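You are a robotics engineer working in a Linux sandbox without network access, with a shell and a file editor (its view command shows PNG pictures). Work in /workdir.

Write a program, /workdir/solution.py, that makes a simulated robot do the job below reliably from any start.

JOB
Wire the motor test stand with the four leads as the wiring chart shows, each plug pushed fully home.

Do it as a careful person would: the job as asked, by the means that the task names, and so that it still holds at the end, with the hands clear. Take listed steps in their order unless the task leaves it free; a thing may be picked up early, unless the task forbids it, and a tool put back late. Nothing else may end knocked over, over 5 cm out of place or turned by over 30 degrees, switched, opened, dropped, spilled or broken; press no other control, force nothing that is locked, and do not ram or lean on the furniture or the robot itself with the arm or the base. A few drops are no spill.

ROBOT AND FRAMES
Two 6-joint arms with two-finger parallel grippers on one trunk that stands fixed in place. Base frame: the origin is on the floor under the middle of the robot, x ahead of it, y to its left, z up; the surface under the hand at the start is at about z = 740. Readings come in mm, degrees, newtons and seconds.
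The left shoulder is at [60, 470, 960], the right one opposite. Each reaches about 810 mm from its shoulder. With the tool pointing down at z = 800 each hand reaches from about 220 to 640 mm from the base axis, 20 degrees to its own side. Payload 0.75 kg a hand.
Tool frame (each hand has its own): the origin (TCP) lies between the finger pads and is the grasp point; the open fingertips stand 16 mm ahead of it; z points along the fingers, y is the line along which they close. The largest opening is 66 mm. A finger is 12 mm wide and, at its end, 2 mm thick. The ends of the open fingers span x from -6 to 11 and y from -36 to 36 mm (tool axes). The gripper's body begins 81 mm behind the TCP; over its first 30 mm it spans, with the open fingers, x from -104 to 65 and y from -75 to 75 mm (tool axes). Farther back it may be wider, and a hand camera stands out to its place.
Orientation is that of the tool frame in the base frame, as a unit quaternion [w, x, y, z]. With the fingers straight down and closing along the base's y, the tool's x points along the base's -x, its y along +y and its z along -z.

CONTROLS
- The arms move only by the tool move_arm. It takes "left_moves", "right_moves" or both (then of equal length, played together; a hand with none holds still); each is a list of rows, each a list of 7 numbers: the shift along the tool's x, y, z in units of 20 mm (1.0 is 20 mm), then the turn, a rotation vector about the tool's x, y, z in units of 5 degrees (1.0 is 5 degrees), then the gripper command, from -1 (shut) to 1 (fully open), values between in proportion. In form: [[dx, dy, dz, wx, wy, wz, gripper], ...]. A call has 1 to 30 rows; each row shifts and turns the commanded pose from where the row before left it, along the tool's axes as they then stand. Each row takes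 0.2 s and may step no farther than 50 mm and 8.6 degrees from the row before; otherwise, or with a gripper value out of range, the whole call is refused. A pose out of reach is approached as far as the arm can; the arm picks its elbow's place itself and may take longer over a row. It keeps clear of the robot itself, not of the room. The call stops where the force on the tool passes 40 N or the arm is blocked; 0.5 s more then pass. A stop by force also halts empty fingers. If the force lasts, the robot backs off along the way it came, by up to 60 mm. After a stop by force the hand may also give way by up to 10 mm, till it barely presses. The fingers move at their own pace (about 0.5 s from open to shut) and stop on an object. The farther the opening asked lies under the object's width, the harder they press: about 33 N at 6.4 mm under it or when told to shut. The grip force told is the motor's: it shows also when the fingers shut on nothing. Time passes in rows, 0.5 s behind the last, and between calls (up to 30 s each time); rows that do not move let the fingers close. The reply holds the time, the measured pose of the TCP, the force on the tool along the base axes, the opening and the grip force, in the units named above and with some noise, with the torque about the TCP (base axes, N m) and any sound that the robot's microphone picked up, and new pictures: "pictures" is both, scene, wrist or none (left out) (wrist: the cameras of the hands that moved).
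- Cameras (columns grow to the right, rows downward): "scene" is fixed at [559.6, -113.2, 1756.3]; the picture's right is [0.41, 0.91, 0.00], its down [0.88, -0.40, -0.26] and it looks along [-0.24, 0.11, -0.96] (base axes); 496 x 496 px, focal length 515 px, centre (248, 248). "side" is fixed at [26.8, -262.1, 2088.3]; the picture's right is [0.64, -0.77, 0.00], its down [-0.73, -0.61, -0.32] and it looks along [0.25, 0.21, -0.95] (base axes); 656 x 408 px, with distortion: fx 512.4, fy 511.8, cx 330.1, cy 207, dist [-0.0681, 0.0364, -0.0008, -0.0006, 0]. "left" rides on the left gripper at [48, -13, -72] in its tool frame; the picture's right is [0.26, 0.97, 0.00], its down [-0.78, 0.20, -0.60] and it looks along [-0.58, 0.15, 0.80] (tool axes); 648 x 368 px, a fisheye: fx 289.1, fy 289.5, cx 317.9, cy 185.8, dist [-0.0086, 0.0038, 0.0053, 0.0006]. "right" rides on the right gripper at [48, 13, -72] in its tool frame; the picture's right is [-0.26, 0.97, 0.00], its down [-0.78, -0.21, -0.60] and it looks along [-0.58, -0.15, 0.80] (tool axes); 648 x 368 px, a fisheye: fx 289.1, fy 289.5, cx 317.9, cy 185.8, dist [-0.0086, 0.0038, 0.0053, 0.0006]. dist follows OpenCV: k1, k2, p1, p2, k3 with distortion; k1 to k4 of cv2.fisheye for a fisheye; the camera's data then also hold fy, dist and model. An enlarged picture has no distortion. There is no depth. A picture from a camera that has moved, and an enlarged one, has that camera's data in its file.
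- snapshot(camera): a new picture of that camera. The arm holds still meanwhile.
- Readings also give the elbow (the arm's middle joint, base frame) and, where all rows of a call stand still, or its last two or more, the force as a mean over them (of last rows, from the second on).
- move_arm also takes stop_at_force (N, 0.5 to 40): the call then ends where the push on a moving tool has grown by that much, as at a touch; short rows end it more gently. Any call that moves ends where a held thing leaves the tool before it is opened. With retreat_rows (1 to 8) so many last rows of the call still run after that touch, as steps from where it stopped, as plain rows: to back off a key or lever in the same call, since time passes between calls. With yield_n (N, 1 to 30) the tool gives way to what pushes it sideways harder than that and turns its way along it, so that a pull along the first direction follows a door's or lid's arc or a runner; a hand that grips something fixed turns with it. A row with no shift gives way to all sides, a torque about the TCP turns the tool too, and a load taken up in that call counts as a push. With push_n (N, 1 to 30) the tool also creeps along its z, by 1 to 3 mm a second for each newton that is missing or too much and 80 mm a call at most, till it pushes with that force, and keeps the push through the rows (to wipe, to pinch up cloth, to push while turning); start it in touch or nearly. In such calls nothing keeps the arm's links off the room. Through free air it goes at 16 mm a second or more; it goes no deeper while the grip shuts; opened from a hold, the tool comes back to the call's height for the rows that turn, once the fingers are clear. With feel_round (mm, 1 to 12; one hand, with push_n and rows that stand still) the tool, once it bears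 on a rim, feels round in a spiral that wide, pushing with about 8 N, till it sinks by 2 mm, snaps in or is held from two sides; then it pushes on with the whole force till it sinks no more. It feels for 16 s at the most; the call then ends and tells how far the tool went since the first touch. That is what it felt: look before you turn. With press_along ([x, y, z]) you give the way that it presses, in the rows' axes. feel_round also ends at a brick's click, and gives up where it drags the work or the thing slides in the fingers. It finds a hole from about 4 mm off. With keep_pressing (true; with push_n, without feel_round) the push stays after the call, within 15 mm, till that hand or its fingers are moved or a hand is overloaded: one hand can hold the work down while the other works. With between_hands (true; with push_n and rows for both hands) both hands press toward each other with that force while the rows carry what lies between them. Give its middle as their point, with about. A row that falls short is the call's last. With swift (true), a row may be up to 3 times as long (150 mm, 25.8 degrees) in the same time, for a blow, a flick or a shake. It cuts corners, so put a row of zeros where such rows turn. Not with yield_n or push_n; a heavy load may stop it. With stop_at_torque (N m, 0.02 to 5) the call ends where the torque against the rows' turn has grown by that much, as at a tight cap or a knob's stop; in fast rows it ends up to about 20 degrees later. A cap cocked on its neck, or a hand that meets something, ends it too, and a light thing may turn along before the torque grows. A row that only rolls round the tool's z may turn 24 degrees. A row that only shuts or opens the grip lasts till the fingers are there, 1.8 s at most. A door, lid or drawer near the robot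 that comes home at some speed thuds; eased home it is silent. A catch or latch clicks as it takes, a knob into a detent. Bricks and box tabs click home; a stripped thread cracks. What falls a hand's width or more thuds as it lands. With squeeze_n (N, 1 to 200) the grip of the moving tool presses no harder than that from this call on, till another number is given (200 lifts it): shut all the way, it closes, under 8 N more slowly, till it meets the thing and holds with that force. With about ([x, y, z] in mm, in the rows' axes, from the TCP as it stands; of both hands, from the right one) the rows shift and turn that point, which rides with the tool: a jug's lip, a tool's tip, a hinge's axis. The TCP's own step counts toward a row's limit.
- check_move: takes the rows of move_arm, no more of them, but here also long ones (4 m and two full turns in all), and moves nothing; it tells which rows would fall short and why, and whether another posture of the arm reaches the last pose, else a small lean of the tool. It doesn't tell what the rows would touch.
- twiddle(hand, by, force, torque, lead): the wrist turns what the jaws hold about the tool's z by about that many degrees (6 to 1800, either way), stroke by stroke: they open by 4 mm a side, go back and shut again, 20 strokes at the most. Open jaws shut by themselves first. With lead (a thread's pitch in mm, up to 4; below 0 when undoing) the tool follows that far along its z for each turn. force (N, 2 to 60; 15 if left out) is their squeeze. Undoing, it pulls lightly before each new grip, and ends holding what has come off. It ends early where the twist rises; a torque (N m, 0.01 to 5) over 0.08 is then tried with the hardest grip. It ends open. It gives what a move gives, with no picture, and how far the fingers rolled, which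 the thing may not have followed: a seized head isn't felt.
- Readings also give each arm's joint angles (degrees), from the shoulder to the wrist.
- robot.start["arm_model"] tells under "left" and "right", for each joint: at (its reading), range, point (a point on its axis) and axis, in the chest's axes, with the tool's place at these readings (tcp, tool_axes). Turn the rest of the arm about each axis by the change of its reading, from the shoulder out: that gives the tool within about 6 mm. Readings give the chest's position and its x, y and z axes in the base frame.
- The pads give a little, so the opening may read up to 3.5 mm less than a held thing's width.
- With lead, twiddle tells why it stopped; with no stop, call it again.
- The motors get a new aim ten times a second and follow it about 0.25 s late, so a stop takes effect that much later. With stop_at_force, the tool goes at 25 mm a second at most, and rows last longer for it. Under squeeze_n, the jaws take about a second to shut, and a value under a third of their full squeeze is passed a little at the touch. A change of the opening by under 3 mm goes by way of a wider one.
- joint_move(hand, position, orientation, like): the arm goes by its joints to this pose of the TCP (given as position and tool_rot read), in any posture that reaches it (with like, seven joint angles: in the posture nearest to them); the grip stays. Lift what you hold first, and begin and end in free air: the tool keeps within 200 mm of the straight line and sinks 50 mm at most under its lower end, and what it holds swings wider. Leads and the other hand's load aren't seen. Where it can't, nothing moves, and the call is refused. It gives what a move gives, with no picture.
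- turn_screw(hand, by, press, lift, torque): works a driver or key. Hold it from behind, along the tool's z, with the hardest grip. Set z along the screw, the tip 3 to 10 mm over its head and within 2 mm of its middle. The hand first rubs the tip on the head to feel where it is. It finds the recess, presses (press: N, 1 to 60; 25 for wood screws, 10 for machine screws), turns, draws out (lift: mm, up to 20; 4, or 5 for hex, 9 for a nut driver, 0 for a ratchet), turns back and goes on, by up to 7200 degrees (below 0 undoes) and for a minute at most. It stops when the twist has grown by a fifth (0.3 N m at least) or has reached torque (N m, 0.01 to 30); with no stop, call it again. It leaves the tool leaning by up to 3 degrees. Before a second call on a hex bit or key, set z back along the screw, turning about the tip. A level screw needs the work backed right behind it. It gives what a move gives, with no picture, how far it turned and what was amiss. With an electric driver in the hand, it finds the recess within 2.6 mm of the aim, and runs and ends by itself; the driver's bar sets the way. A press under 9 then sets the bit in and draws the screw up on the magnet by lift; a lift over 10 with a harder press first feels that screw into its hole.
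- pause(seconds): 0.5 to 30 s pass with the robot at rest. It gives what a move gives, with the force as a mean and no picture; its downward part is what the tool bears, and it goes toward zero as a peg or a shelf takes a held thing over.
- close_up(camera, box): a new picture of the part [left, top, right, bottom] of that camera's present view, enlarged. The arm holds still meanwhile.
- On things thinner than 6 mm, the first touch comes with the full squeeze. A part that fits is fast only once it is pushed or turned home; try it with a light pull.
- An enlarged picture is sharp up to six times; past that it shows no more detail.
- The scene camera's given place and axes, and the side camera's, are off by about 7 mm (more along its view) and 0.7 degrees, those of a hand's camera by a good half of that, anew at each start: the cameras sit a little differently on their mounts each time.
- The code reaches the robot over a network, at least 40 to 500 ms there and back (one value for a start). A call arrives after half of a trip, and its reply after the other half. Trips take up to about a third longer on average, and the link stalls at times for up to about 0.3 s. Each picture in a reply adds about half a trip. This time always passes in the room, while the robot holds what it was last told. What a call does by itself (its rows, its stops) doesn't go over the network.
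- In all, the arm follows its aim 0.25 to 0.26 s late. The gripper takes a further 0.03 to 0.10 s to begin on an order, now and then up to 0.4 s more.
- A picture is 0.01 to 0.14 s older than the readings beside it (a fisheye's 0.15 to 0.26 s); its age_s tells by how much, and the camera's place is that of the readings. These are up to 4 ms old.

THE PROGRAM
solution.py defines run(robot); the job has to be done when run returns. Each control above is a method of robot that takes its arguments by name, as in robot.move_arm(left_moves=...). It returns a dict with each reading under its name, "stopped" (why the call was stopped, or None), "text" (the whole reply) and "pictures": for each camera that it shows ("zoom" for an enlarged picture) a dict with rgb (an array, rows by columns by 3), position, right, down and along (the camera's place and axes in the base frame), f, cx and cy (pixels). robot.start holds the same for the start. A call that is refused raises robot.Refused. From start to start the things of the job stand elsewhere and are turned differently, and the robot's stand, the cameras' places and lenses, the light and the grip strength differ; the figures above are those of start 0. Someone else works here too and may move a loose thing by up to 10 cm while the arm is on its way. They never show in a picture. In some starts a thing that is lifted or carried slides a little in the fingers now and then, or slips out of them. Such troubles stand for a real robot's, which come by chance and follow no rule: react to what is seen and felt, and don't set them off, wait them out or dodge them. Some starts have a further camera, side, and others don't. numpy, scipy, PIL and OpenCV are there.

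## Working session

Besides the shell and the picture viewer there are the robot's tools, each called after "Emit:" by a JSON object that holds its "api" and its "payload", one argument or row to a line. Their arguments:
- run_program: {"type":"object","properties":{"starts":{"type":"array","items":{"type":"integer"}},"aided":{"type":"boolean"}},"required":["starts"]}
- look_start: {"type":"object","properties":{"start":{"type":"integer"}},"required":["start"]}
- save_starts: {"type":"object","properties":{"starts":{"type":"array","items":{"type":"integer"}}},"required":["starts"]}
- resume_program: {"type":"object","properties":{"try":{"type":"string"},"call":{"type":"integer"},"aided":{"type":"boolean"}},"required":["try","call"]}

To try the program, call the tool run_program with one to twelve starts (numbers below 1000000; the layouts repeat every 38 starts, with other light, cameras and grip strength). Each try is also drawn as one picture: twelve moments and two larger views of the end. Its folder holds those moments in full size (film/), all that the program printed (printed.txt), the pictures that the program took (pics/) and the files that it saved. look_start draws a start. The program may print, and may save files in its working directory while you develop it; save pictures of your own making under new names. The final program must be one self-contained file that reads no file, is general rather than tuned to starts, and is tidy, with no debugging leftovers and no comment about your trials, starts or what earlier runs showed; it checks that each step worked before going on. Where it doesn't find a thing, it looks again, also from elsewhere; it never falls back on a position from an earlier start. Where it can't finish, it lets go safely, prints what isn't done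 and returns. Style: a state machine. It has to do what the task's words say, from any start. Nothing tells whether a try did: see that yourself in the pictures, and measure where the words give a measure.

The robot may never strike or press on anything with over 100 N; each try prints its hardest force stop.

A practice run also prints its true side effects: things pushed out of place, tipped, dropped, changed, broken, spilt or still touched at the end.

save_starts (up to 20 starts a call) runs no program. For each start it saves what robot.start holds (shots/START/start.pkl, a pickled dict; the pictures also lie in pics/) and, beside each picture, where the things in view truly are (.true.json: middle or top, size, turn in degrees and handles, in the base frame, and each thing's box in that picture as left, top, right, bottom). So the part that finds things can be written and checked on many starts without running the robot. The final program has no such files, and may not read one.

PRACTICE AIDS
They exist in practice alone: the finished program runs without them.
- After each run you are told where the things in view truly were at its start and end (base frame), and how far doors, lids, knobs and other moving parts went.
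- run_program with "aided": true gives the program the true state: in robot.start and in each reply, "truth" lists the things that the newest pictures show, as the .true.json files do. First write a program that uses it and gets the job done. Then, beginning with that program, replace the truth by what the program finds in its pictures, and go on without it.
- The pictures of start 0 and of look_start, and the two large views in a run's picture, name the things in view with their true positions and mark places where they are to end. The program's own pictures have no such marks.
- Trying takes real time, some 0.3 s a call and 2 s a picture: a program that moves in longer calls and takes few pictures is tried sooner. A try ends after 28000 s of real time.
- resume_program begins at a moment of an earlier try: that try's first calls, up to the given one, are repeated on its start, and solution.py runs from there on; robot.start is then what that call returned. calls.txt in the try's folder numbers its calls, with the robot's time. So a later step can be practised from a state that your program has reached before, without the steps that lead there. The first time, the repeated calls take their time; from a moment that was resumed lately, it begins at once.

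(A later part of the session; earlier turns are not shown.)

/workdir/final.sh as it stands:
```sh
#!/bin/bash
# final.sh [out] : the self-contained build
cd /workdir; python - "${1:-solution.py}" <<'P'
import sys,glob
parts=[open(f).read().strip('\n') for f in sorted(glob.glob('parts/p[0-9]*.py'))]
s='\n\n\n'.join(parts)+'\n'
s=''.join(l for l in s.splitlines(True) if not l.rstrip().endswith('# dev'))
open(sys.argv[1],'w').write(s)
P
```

```bash
cd /workdir && cat parts/p7_job.py
```

```text
# ---------------------------------------------------------------------------- the job

PUSHES = (3, 6, 9, 11, 13, 13, 15, 17)
"""The forces with which a plug is pressed, one after the other, till it is home."""
CARRY_LEVEL = SOCKET_LEVEL + 34
MOST_TRIES, MOST_SURVEYS, MOST_NUDGES, MOST_MISSES, MOST_CHECKS, MOST_REFUSALS = 10, 5, 6, 5, 4, 4


def standing(x, y, yaw):
    return pose([x, y, SOCKET_LEVEL], yaw * Z)


def calibrate(hands, devices, views):
    """Finds the joints' offsets and the devices' poses that agree best with all views of the devices."""
    def misfit(values):
        offsets, places = dict(zip(hands, values[:12].reshape(2, 6))), dict(zip(devices, values[12:].reshape(-1, 3)))
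        errors = [inv(standing(*places[name])) @ hand.chain.forward(joints + offsets[hand])[0] @ seen for name, hand, joints, seen in views]
        return np.r_[np.ravel([np.r_[error[:3, 3] / 2, turn_of(error) / 0.6] for error in errors]), values[:12] / np.tile([0.7] * 3 + [3] * 3, 2)]

    start = np.r_[np.zeros(12), np.ravel([(*frame[:2, 3], heading(frame)) for frame in devices.values()])]
    values = least_squares(misfit, start, loss="soft_l1", f_scale=2).x
    log("calibrated", values, "rms", np.sqrt((misfit(values) ** 2).mean()), len(views))  # dev
    for hand, offsets in zip(hands, values[:12].reshape(2, 6)):
        hand.correct(offsets)
    return {name: standing(*each) for name, each in zip(devices, values[12:].reshape(-1, 3))}


class Job:
    """The state machine. Each state is a method that returns the next one; the last returns None.

    prepare > find_devices > survey > choose > approach > choose > grasp > lift > carry > align > feed >
    push > release > choose ... > check > finish > report. The states rake and lay_down put a plug where
    it is easier to take; withdraw and let_go lead back from a step that didn't work.
    """

    def __init__(self, robot):
        self.robot, self.hands = robot, [Hand(robot, side) for side in ("left", "right")]
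        self.stand = None
        self.plugs, self.leads, self.plans = [], [], {}  # the loose plugs, the leads' courses, the best grips
        self.fresh = False  # whether nothing was moved since the last survey
        self.hand = self.grip = None  # the working hand and how it takes its plug
        self.expected = self.held = None  # that plug's pose on the table, and in the hand
        self.device = None  # its device's pose, as the working hand sees it
        self.joint_lead = None  # by how much the command leads the joints on the way into the socket
        self.searches = self.surveys = self.misses = self.checks = self.refusals = 0

    def run(self):
        state = self.prepare
        while state:
            log("STATE", state.__name__)  # dev
            try:
                state = state()
            except self.robot.Refused as refusal:
                print(f"A call was refused: {refusal}")
                state = self.after_refusal()

    # ------------------------------------------------------------------------ helpers

    def after_refusal(self):
        self.refusals += 1
        if self.refusals > MOST_REFUSALS + 2:
            return self.report
        if self.held is not None:
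            return self.withdraw if self.in_socket() else self.lay_down
        return self.finish if self.refusals > MOST_REFUSALS else self.choose if self.stand else self.prepare

    def park(self, hand):
        hand.set_opening(FULL_OPENING)
        hand.swing(view_pose([275, 370 * hand.sign, TABLE], 400, 0, -13))

    def use(self, hand):
        """Makes this the working hand, and takes the other out of the way."""
        if self.hand not in (None, hand):
            self.park(self.hand)
        self.hand = hand

    def view(self, hand, centre, distance, yaw, tilt, radius):
        self.use(hand)
        hand.set_opening(FULL_OPENING)
        hand.swing(view_pose(centre, distance, yaw, tilt))
        return hand.look(centre, radius)

    def rise(self):
        """Takes the open hand back along its fingers and then up, to where it can swing freely."""
        hand, self.held = self.hand, None
        across, along = hand.tool[:3, 1:3].T
        back = hand.chain.drawn_in(moved(hand.tool, 30 * unit(Z - across[2] * across - along)))
        hand.move(back, hand.chain.drawn_in(moved(back, max(0, TABLE + 150 - back[2, 3]) * Z)))

    def holding(self):
        return self.hand.opening > (2.0 if self.grip.station == BOOT_STATION else self.grip.plug.size[0] - 6)

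    def note_plug(self, plug):
        """Puts a plug on the list of loose ones, in place of an older sight of it."""
        self.plugs = [each for each in self.plugs if each.colour != plug.colour or norm((each.middle - plug.middle)[:2]) > 30] + [plug]

    def socket_for(self, plug):
        """The socket that this plug sticks in, else the free one on its side of the lead, or None."""
        twins = [each for each in self.plugs if each.colour == plug.colour and each is not plug]
        free = [socket for socket in self.stand.pair(plug.colour) if not socket.home and socket not in map(self.stand.holder, twins)]
        holder = self.stand.holder(plug)
        if holder or not free:
            return holder if holder in free else None
        on_left = plug.middle[1] > twins[0].middle[1] if twins else heading(plug.frame) > 0
        return free[-1 if on_left else 0]

    def postponement(self, grip):
        """Free plugs go first, and leads that won't come to lie over other plugs; a begun lead is finished.

        Of a lead's two ends, the one with the shorter way goes first, so that it doesn't roll the other over.
        """
        right, left = self.stand.pair(grip.plug.colour)
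        span = left.frame[1, 3] - right.frame[1, 3]
        buried = sum(-40 < plug.middle[1] - right.frame[1, 3] < span + 40 and plug.middle[0] > self.stand.front - 100 - span / 4
                     for plug in self.plugs if plug.colour != grip.plug.colour)
        order = -2 if right.home or left.home else 2 * buried + span / 150 + norm(grip.plug.middle - grip.socket.frame[:3, 3]) / 500
        return order + np.clip(grip.hindrance - 1.5, 0, 3.5) + 0.8 * len(grip.socket.failed) + 0.2 * grip.direct - 1.0 * grip.plug.close

    def see_socket(self, radius=0):
        """Measures the held plug and its device. False if they aren't both seen well."""
        socket, hand, shape = self.grip.socket, self.hand, PLUGS[self.grip.plug.colour]
        picture = hand.look(place(hand.tool @ self.held, (5 + radius) * X), 50 + radius)
        plug = fit_held(picture, socket.colour, self.held)
        device = fit_device(picture, socket.device, self.device, radius, shape.screens(plug.frame, 1.5))
        if device.share() < 0.6:
            device = fit_device(picture, socket.device, self.device, 20, shape.screens(plug.frame, 1.5))
        show(picture, [plug, device], "both")  # dev
        if plug.share() < 0.4 or device.share() < 0.5:
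            return False
        self.held, self.device = inv(picture.tool) @ plug.frame, device.frame
        log("REL", self.tip(), turn_of(inv(self.device) @ plug.frame), "held", self.held[:3, 3], turn_of(inv(self.grip.held()) @ self.held))  # dev
        return True

    def tip(self):
        """The held plug's tip in the socket's axes."""
        return place(inv(self.device @ self.grip.socket.on_device) @ self.hand.tool @ self.held, PLUGS[self.grip.plug.colour].tip_length * X)

    def in_socket(self):
        return self.tip()[0] > -1 and norm(self.tip()[1:]) < 10

    def tool_for(self, tip):
        """The hand's pose that has the plug in line with the socket, with its tip here."""
        return self.device @ self.grip.socket.on_device @ pose(tip - PLUGS[self.grip.plug.colour].tip_length * X) @ inv(self.held)

    def fits_socket(self):
        """Whether the hand can push the plug home, as it now holds it."""
        tool = self.tool_for((PLUGS[self.grip.plug.colour].tip_length + 1) * X)
        return self.hand.chain.posture(tool) is not None and self.stand.clearance(tool, self.hand.opening) > 1 and tool[2, 2] < -0.66

    def press(self, force, advance):
        """Presses the plug along the socket's axis. Once the tip is in, the socket guides it sideways."""
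        tip, length = self.tip(), PLUGS[self.grip.plug.colour].tip_length
        target = self.tool_for(np.r_[min(tip[0] + advance, length + 0.5), tip[1:] * (tip[0] > 2)])
        log("PRESS", force)  # dev
        return self.hand.press(target, self.joint_lead, force * self.device[:3, 0], place(self.hand.tool @ self.held, length * X))

    def inspect(self, socket):
        """Looks at a socket and notes whether its plug is home; one that is only partly in is to be taken again."""
        colour, centre, partly_in = socket.colour, place(socket.frame, -5 * X), None
        for distance, yaw in ((190, 0), (230, 20), (230, -20)):
            hand = max(self.hands, key=lambda each: each.chain.spare_reach(view_pose(centre, distance, yaw, 10)) + 60 * (each is self.hand))
            picture = self.view(hand, centre, distance, yaw, 10, 60)
            device = fit_device(picture, socket.device, self.stand.devices[socket.device], 15, PLUGS[colour].screens(socket.frame, 3)[:1])
            starts = [device.frame @ socket.on_device @ pose(depth * X) for depth in (1, -3, -7)]
            plug = max((Plug(colour, fit_plug(picture, colour, start, (8, 0.5, 0.2, 1, 1, 1)), picture, True) for start in starts), key=Plug.quality)
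            short = PLUGS[colour].home_depth - (inv(device.frame) @ plug.fit.frame)[0, 3]
            show(picture, [plug.fit, device], f"inspect {colour} {short:.2f} {plug.likeness:.2f}")  # dev
            seen = device.share() > 0.6 and plug.likeness > 0.4 and plug.fit.share() > 0.4
            socket.home, partly_in = seen and short < 0.5, plug if seen else partly_in
            if socket.home:
                return
        self.fresh = False
        if partly_in:
            partly_in.close = False
            self.note_plug(partly_in)

    # ------------------------------------------------------------------------ states

    def prepare(self):
        """Both hands go aside, take the table's colour and find their cameras' true places."""
        for hand in self.hands:
            self.park(hand)
        for hand in self.hands:
            hand.white = np.median(hand.look([320, 330 * hand.sign, TABLE], 80).rgb.reshape(-1, 3), axis=0)
            for yaw in (30, -30, 0):
                if hand.find_fingers():
                    break
                self.view(hand, [320, 330 * hand.sign, TABLE], 300, yaw, -13, 80)
        return self.find_devices

    def find_devices(self):
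        """Searches the far side of the table, then views each device from several sides."""
        row, found, views = 505 + (0, 60, -60)[self.searches % 3], {}, []
        self.searches += 1

        def search(hand, picture, name, expected, radius):
            fit = fit_device(picture, name, expected, radius)
            if fit.share() > 0.65 and has_paint(picture, name, fit.frame):
                show(picture, fit, name)  # dev
                views.append((name, hand, hand.joints, inv(picture.tool) @ fit.frame))
                if name not in found or fit.gain() > found[name].gain():
                    found[name] = fit

        def best(name):
            return standing(*found[name].frame[:2, 3], heading(found[name].frame))

        for hand, y in itertools.product(self.hands, (370, 120)):
            picture = self.view(hand, [row - 25, y * hand.sign, TABLE + 20], 390, 0, 12, 165)
            for name, aside in itertools.product(DEVICES, (-80, 0, 80)):
                search(hand, picture, name, standing(row, y * hand.sign + aside, 0), 55)
        views.clear()
        for hand, name, (yaw, tilt, distance) in itertools.product(self.hands[::-1], list(found), ((0, 20, 280), (35, 32, 330), (-35, 32, 330))):
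            centre = place(best(name), (15, 0, 20))
            if centre[1] * hand.sign > -200 and hand.chain.posture(view_pose(centre, distance, yaw, tilt)) is not None:
                search(hand, self.view(hand, centre, distance, yaw, tilt, DEVICES[name].width / 2 + 45), name, best(name), 65)
        views = [(name, hand, joints, seen) for name, hand, joints, seen in views
                 if norm((hand.chain.forward(joints)[0] @ seen - best(name))[:2, 3]) < 45]
        if len({name for name, *_ in views}) < len(DEVICES):
            return self.find_devices if self.searches < 3 else self.finish
        self.stand = Stand(calibrate(self.hands, {name: best(name) for name in found}, views))
        return self.survey

    def survey(self):
        """Looks over the whole table for the loose plugs; after a fruitless look, from other places."""
        aside, yaw = ((0, 0), (50, 25), (-50, -25))[self.surveys % 3]
        far, screens, seen, leads = self.stand.front - 55, self.stand.screens(), [], []
        for hand in sorted(self.hands, key=lambda each: each is not self.hand):
            for x, y, tilt in ((far, 120, 8), (275, 120, -13), (far, 370, 8), (275, 370, -13)):
                picture = self.view(hand, [x, y * hand.sign + aside, TABLE], 400, yaw, tilt, 160)
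                grid = corners(np.arange(x - 130, min(x + 130, self.stand.front), 3), y * hand.sign + aside + np.arange(-150, 150, 3), [TABLE + 4])
                grid = grid[picture.shows(grid) & ~picture.hidden(grid, screens)]
                leads += [(colour, grid[picture.values(picture.masks[colour], grid) > 0.6, :2]) for colour in PLUGS]
                here = [plug_at(picture, colour, point) for colour in PLUGS if not all(socket.home for socket in self.stand.pair(colour))
                        for point in thick_spots(picture, colour, screens) if 160 < point[0] < self.stand.front + 60 and abs(point[1]) < 600]
                show(picture, [plug.fit for plug in here], "survey")  # dev
                seen += [plug for plug in here if plug.likeness > (0.45 if self.surveys else 0.6)]
        self.plugs, self.leads, self.fresh = [], leads, True
        for plug in sorted(seen, key=Plug.quality, reverse=True):
            alike = [each for each in self.plugs if each.colour == plug.colour]
            room = sum(not socket.home for socket in self.stand.pair(plug.colour))
            if len(alike) < room and all(norm((each.middle - plug.middle)[:2]) > 30 for each in alike):
                self.plugs.append(plug)
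        self.surveys += 1
        log("PLUGS", *[f"\n     {p.colour} {p.middle} {heading(p.frame):.0f} {p.likeness:.2f}" for p in self.plugs])  # dev
        return self.choose

    def choose(self):
        """Picks the plug to take next, and how."""
        if all(socket.home or socket.tries >= MOST_TRIES for socket in self.stand.sockets):
            return self.check
        wanted = [(plug, self.socket_for(plug)) for plug in self.plugs]
        wanted = [(plug, socket) for plug, socket in wanted if socket and socket.tries < MOST_TRIES]
        self.plans = {key: self.plans[key] if key in self.plans else best_grip(self.stand, self.hands, *key) for key in wanted}
        grip = min(filter(None, self.plans.values()), key=self.postponement, default=None)
        log_plans(self, grip)  # dev
        if grip is None:
            return self.survey if self.surveys < MOST_SURVEYS else self.check
        if not (grip.direct or grip.plug.close or self.fresh):
            return self.survey
        self.grip, self.expected = grip, grip.plug.fit.frame
        self.plugs.remove(grip.plug)
        if not grip.plug.close:
            return self.approach
        self.use(grip.hand)
        grip.socket.tries += 1
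        self.fresh, self.misses, self.surveys = False, 0, 0
        for each in self.plugs:
            each.close = False
        return self.rake if grip.rakes else self.grasp

    def approach(self):
        """Looks at the chosen plug from close above it."""
        hand, middle = self.grip.hand, place(self.expected, MIDDLE)
        yaw = hand.chain.bearing(middle)
        tilt = next((tilt for tilt in (-10, 0, 10, 20) if hand.chain.spare_reach(view_pose(middle, 270, yaw, tilt)) > 10), 30)
        seen = plug_near(self.view(hand, middle, 270, yaw, tilt, 80), self.grip.plug.colour, self.expected, 75, self.stand.screens())
        if seen is None:
            return self.survey if self.surveys < MOST_SURVEYS else self.choose
        self.note_plug(seen)
        return self.choose

    def rake(self):
        """Sets the shut fingers behind the cable, as near to the plate as the robot lets them, and draws the plug out."""
        grip, hand, frame = self.grip, self.hand, self.grip.plug.frame
        behind, slack = grip.tool(frame), BOOT_STATION - grip.station
        grip.socket.places.append(frame[:3, 3])
        hand.set_opening(grip.opening)
        if hand.swing(moved(behind, 15 * X + 125 * Z)) and hand.move(moved(behind, 15 * X + 14 * Z)):
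            hand.ease(moved(behind, 14 * Z))
            hand.ease(moved(hand.tool, (behind[2, 3] - hand.tool[2, 3]) * Z))
            hand.wipe((OPEN_TABLE + 0.6 * slack - hand.tool[0, 3]) * X - 0.3 * slack * frame[1, 0] * Y)
            hand.move(moved(hand.tool, 25 * Z - 5 * X))
            self.expected = moved(self.expected, 30 * X)
        self.rise()
        return self.approach

    def grasp(self):
        """Brings the fingers round the plug, looking on the way, and shuts them."""
        grip, hand, plug = self.grip, self.hand, self.grip.plug
        near = grip.tool(plug.frame, 45)
        hand.set_opening(next((wide for wide in (52, 42) if self.stand.clearance(near, wide) > 8), grip.opening))
        if not (hand.swing(moved(near, 80 * Z)) and hand.move(near)):
            return self.let_go
        seen = plug_near(hand.look(plug.middle, 45), plug.colour, plug.fit.frame, 20, self.stand.screens())
        if seen is None or norm(seen.middle - plug.middle) > 15 or seen.frame[:3, 0] @ plug.frame[:3, 0] < 0.95:
            return self.let_go
        if seen.on_side != plug.on_side:
            self.note_plug(seen)
            self.rise()
            return self.choose
        frame = seen.frame
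        if not (hand.open_to(grip.opening) and hand.move(grip.tool(frame, 14)) and hand.ease(grip.tool(frame))):
            return self.let_go
        if grip.station != BOOT_STATION:
            closer = plug_near(hand.look(seen.middle, 40), plug.colour, seen.fit.frame, 0, [])
            frame = closer.frame if closer and closer.fit.share() > 0.5 and not closer.on_side and norm(closer.middle - seen.middle) < 6 else frame
        if norm(hand.tool[:3, 3] - grip.tool(frame)[:3, 3]) > 1.3:
            hand.ease(grip.tool(frame))
        log("GRASP error", (inv(frame) @ hand.tool)[:3, 3] - grip.tool(np.eye(4))[:3, 3])  # dev
        hand.open_to(0)
        if not self.holding() or hand.opening > (13 if grip.station == BOOT_STATION else plug.size[0] + (1.5 if grip.direct else 6)):
            return self.let_go
        self.held = pose((inv(hand.tool) @ grip.tool(frame))[:3, 3] * (1, 0, 1)) @ grip.held()
        self.device = self.stand.devices[grip.socket.device]
        return self.feed if self.stand.holder(plug) else self.lift

    def lift(self):
        """Lifts the plug, first drawing it out from under a lead that lies on it, and sees how it sits in the fingers."""
        hand, grip, frame = self.hand, self.grip, self.grip.plug.frame
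        up, drawn = (grip.tool(frame, 1) - grip.tool(frame))[:3, 3], moved(hand.tool, 2 * Z - 35 * frame[:3, 0])
        start = drawn if grip.covered and self.stand.clearance(drawn, hand.opening) > 3 else hand.tool
        ways = [moved(start, 62 * way - back * frame[:3, 0]) for way in (up, Z) for back in (10, 0)]
        lifted = max(ways, key=lambda tool: min(10, self.stand.clearance(tool, hand.opening)))
        if not (hand.move(start, hand.chain.drawn_in(lifted)) and self.holding() and grip.direct):
            return self.lay_down
        picture = hand.look(place(hand.tool @ self.held, MIDDLE), 40)
        fit = fit_held(picture, grip.plug.colour, self.held)
        show(picture, fit, "held")  # dev
        if fit.share() < 0.4:
            return self.lay_down
        self.held = inv(picture.tool) @ fit.frame
        log("HELD", turn_of(inv(grip.held()) @ self.held), (inv(grip.held()) @ self.held)[:3, 3])  # dev
        return self.carry if self.fits_socket() else self.lay_down

    def carry(self):
        """Takes the plug along the front of the devices, above the plugs in them, to its socket."""
        hand = self.hand
        clear = moved(hand.tool, min(0, self.stand.front - 65 - hand.tool[0, 3]) * X)
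        ready = hand.chain.drawn_in(self.tool_for(np.array([-42, 0, CARRY_LEVEL - SOCKET_LEVEL])))
        return self.align if hand.move(clear, ready) and self.holding() else self.lay_down

    def align(self):
        """Lines the plug up before its socket. The last stretch goes along the axis, so that all joints lead that way."""
        hand = self.hand
        if not (self.see_socket(15) and self.fits_socket() and all(hand.move(self.tool_for(-gap * X)) for gap in (24, 10))):
            return self.lay_down
        return self.feed if self.holding() and self.see_socket() and hand.ease(self.tool_for(-3 * X)) else self.withdraw

    def feed(self):
        """Nudges the tip up to the socket's mouth without force, correcting its course at each step."""
        if not self.see_socket():
            return self.withdraw
        self.joint_lead = self.hand.lead_toward(self.device[:3, 0])
        for _ in range(MOST_NUDGES):
            self.press(0, max(1, -0.5 * self.tip()[0]))
            self.see_socket()
            depth, aside = self.tip()[0], norm(self.tip()[1:])
            if depth > -0.4 or (depth > -1.2 and aside < 1.2):
                break
        return self.push if self.holding() and (depth > 0.8 or aside < 2) else self.withdraw

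    def push(self):
        """Presses the plug in, a little harder each time, till it has snapped in and goes no farther."""
        shape, stops = PLUGS[self.grip.plug.colour], 0
        home = shape.tip_length + shape.home_depth
        for force in PUSHES:
            before = self.tip()[0]
            stops += not self.press(min(force, 10) if before > home - 0.8 else force, 1)
            if not self.holding():
                return self.let_go
            self.see_socket()
            depth = self.tip()[0]
            if (force > 10 and depth > home - 0.8 and depth < before + 0.3) or (force > 5 and depth < 0.8) or stops > 1:
                break
        self.press(0, 0)
        return self.release if depth > home - 2.5 else self.withdraw

    def withdraw(self):
        """Draws a plug that didn't go in straight back, to line it up anew."""
        self.misses += 1
        if self.holding():
            self.hand.move(moved(self.hand.tool, -(self.tip()[0] + 30) * self.device[:3, 0]))
        if not self.holding() or self.in_socket():
            return self.let_go
        return self.align if self.misses < MOST_MISSES else self.lay_down

    def release(self):
        """Lets go of a plug in its socket, and makes sure that it is home."""
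        self.hand.open_to(self.grip.loose_opening)
        self.rise()
        self.inspect(self.grip.socket)
        return self.choose

    def lay_down(self):
        """Puts the held plug on the table, where it is easier to take or else where it came from."""
        hand, grip, socket = self.hand, self.grip, self.grip.socket
        if not self.holding():
            return self.let_go
        if grip.turnover:
            socket.turnovers.append(grip.turnover)
        else:
            socket.places.append(grip.plug.frame[:3, 3])
        leads = KDTree(np.concatenate([points for colour, points in self.leads if colour != socket.colour] + [np.zeros((1, 2))]))
        frame = resting_place(self.stand, self.hands, grip, self.held, leads)
        frame = grip.plug.frame if frame is None else frame
        log("LAY at", frame[:3, 3], heading(frame))  # dev
        tool = frame @ inv(self.held)
        tool = moved(tool, max(1, TABLE + 2 - place(tool, hand_points(grip.loose_opening))[:, 2].min()) * Z)
        high = moved(hand.tool, max(0, CARRY_LEVEL - (hand.tool @ self.held)[2, 3]) * Z + min(0, self.stand.front - 65 - hand.tool[0, 3]) * X)
        above = hand.chain.drawn_in(moved(tool, (CARRY_LEVEL - frame[2, 3]) * Z))
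        if not (hand.move(high, above, moved(tool, 12 * Z)) and self.holding()):
            if self.holding():
                hand.move(moved(hand.tool, min(0, tool[2, 3] + 12 - hand.tool[2, 3]) * Z))
            return self.let_go
        hand.ease(tool)
        hand.open_to(grip.loose_opening)
        self.expected = pose(frame[:3, 3], heading(frame) * Z)
        self.rise()
        socket.failed = socket.failed + [grip] if grip.direct else []
        return self.approach

    def let_go(self):
        """After a grip that failed or a plug that slipped out: opens, rises and looks for the plug again."""
        hand, grip = self.hand, self.grip
        if self.held is not None:
            last = hand.tool @ self.held
            self.expected = last if self.in_socket() else pose([*last[:2, 3], TABLE + grip.plug.size[1] / 2], heading(last) * Z)
        hand.open_to(max(grip.opening, hand.opening))
        self.rise()
        grip.socket.failed.append(grip)
        return self.approach

    def check(self):
        """Looks at all sockets once more, as later work may have pulled a plug out."""
        self.checks, self.surveys = self.checks + 1, 0
        done = [socket for socket in self.stand.sockets if socket.home]
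        for socket in sorted(done, key=lambda each: -each.frame[1, 3] * self.hand.sign):
            self.inspect(socket)
        return self.finish if all(socket.home for socket in done) or self.checks >= MOST_CHECKS else self.choose

    def finish(self):
        """Takes the working hand clear of the stand."""
        if self.hand:
            self.park(self.hand)
        return self.report

    def report(self):
        if self.stand is None:
            print("Not done: the devices were not all found, so no lead is plugged in.")
        elif all(socket.home for socket in self.stand.sockets):
            print("All eight plugs are home.")
        else:
            for socket in self.stand.sockets:
                if not socket.home:
                    print(f"Not done: the {socket.colour} plug is not home in the {socket.device}.")
        return None


def run(robot):
    Job(robot).run()
```

```bash
cd /workdir && cat ed.py && awk 'length($0)>120 && $0 !~ /# dev$/ {print FILENAME":"FNR}' parts/p*.py | tr '\n' ' ' | sed 's#parts/##g' && ./final.sh /tmp/before.py && cat parts/dev.py | head -80 && cat e6.py
```

```text
def edit(f,*pairs):
    f='/workdir/parts/'+[x for x in __import__('os').listdir('/workdir/parts') if x.startswith(f)][0]
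    p=open(f).read()
    for a,b in zip(pairs[::2],pairs[1::2]):
        assert p.count(a)==1,(p.count(a),a)
        p=p.replace(a,b)
    open(f,'w').write(p)
def between(f,a,b):
    f='/workdir/parts/'+[x for x in __import__('os').listdir('/workdir/parts') if x.startswith(f)][0]
    p=open(f).read(); assert p.count(a)==1,a
    i=p.index(a); return p[i:p.index(b,i+1)]
p2_models.py:14 p2_models.py:66 p2_models.py:88 p2_models.py:94 p2_models.py:113 p3_fit.py:70 p3_fit.py:75 p3_fit.py:82 p3_fit.py:90 p4_find.py:11 p4_find.py:29 p4_find.py:36 p4_find.py:39 p4_find.py:94 p4_find.py:109 p4_find.py:119 p4_find.py:122 p4_find.py:134 p5_arm.py:43 p5_arm.py:87 p5_arm.py:163 p5_arm.py:172 p5_arm.py:235 p5_arm.py:253 p6_plan.py:21 p6_plan.py:41 p6_plan.py:42 p6_plan.py:47 p6_plan.py:64 p6_plan.py:78 p6_plan.py:133 p6_plan.py:156 p6_plan.py:184 p6_plan.py:186 p6_plan.py:196 p6_plan.py:198 p6_plan.py:199 p6_plan.py:201 p6_plan.py:205 p6_plan.py:209 p6_plan.py:210 p6_plan.py:212 p6_plan.py:219 p6_plan.py:238 p6_plan.py:244 p6_plan.py:249 p6_plan.py:251 p6_plan.py:254 p7_job.py:17 p7_job.py:18 p7_job.py:95 p7_job.py:100 p7_job.py:114 p7_job.py:116 p7_job.py:117 p7_job.py:136 p7_job.py:143 p7_job.py:148 p7_job.py:155 p7_job.py:161 p7_job.py:163 p7_job.py:165 p7_job.py:212 p7_job.py:215 p7_job.py:230 p7_job.py:233 p7_job.py:234 p7_job.py:253 p7_job.py:275 p7_job.py:276 p7_job.py:283 p7_job.py:316 p7_job.py:321 p7_job.py:328 p7_job.py:353 p7_job.py:355 p7_job.py:413 p7_job.py:419 p7_job.py:437 import pickle, time, os
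np.set_printoptions(precision=2, suppress=True, linewidth=170)
LOG, MOVES, SHOWN = [], [], [0]
import builtins
_out=open('log.txt','w',buffering=1)
def log(*a): builtins.print(*a,file=_out)
def keep(hand, data, picture):
    picture.index = len(LOG)
    LOG.append(dict(jpg=cv2.imencode('.jpg', data['rgb'],[cv2.IMWRITE_JPEG_QUALITY,97,cv2.IMWRITE_JPEG_SAMPLING_FACTOR,cv2.IMWRITE_JPEG_SAMPLING_FACTOR_444])[1], f=data['f'], cx=data['cx'], cy=data['cy'], tool=picture.tool, mount=hand.mount, w=hand.opening, white=hand.white, side=hand.side, q=hand.joints, t=hand.reply['clock'], fits=[]))
CAP=[900]
class Cap(BaseException): pass
def note(hand, n):
    r = hand.reply
    err = hand.tool[:3, 3] - hand.wanted[:3, 3] if hasattr(hand, 'wanted') else 0
    MOVES.append(dict(side=hand.side, q=hand.joints, F=hand.force, M=np.array(r[hand.side + '_torque']), t=r['clock'], text=r['text'], tag=getattr(hand,'tag',None)))
    extra = [l[:170] for l in r['text'].split('\n') if not l.startswith(('left_', 'right_', 'clock', 'chest', 'stop')) and 'joints allow' not in l]
    log(f"   {r['clock']:.1f} {hand.side[0]} at", hand.tool[:3, 3].round(1), n, 'err', np.round(err,1), 'F', hand.force, 'w', hand.opening, 'g', r[hand.side + '_grip_force'], 'STOP '+r['stopped'][:90] if r['stopped'] else '', extra or '')
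    if r['clock'] > CAP[0]: raise Cap
def show(picture, fits, tag):
    fits = fits if isinstance(fits, list) else [fits]
    im = (255 * (picture.rgb[..., ::-1] / 255) ** .8).astype(np.uint8).copy()
    for fit in fits:
        if fit is None: continue
        LOG[picture.index]['fits'].append((tag, fit.frame, fit.share()))
        for p, c in zip(fit.marks.pixels, fit.confirmed):
            cv2.circle(im, (int(p[0] * 16), int(p[1] * 16)), 20, (0, 255, 0) if c > .5 else (0, 0, 255), -1, cv2.LINE_AA, 4)
        if tag not in ('survey',): log(f'  [{picture.index}] {tag}: share {fit.share():.2f} n {len(fit.confirmed)} cost {fit.cost:.1f}', fit.frame[:3, 3].round(1), 'hd %.1f' % heading(fit.frame), turn_of(pose(turn=-heading(fit.frame) * Z) @ fit.frame)[:2].round(1))
    os.makedirs('o', exist_ok=True); cv2.imwrite(f'o/{picture.index:03d}_{tag.replace(" ", "_")}.jpg', im)
def log_plans(job, best):
    for (plug,socket),g in job.plans.items():
        log('  PLAN' if g is not None and g is best else '  plan', plug.colour, plug.middle.round(), '->', socket.device[:5], f't{socket.tries}f{len(socket.failed)}', 'none' if g is None else f'{g.hand.side} {"direct" if g.direct else "RAKE%d"%g.aside if g.rakes else "SHIFT"} st {g.station} op {g.opening} dep {g.depth:.1f} roll {g.roll} tilt {g.tilt} yaw {g.yaw} hind {g.hindrance:.1f} cost {g.cost:.1f} post {job.postponement(g):.1f} {"close" if plug.close else ""}')
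def save():
    import resource; log('RSS', resource.getrusage(resource.RUSAGE_SELF).ru_maxrss//1024, 'cpu', time.process_time())
    pickle.dump((LOG, MOVES), open('log.pkl', 'wb'))
CAP[0]=2200
```

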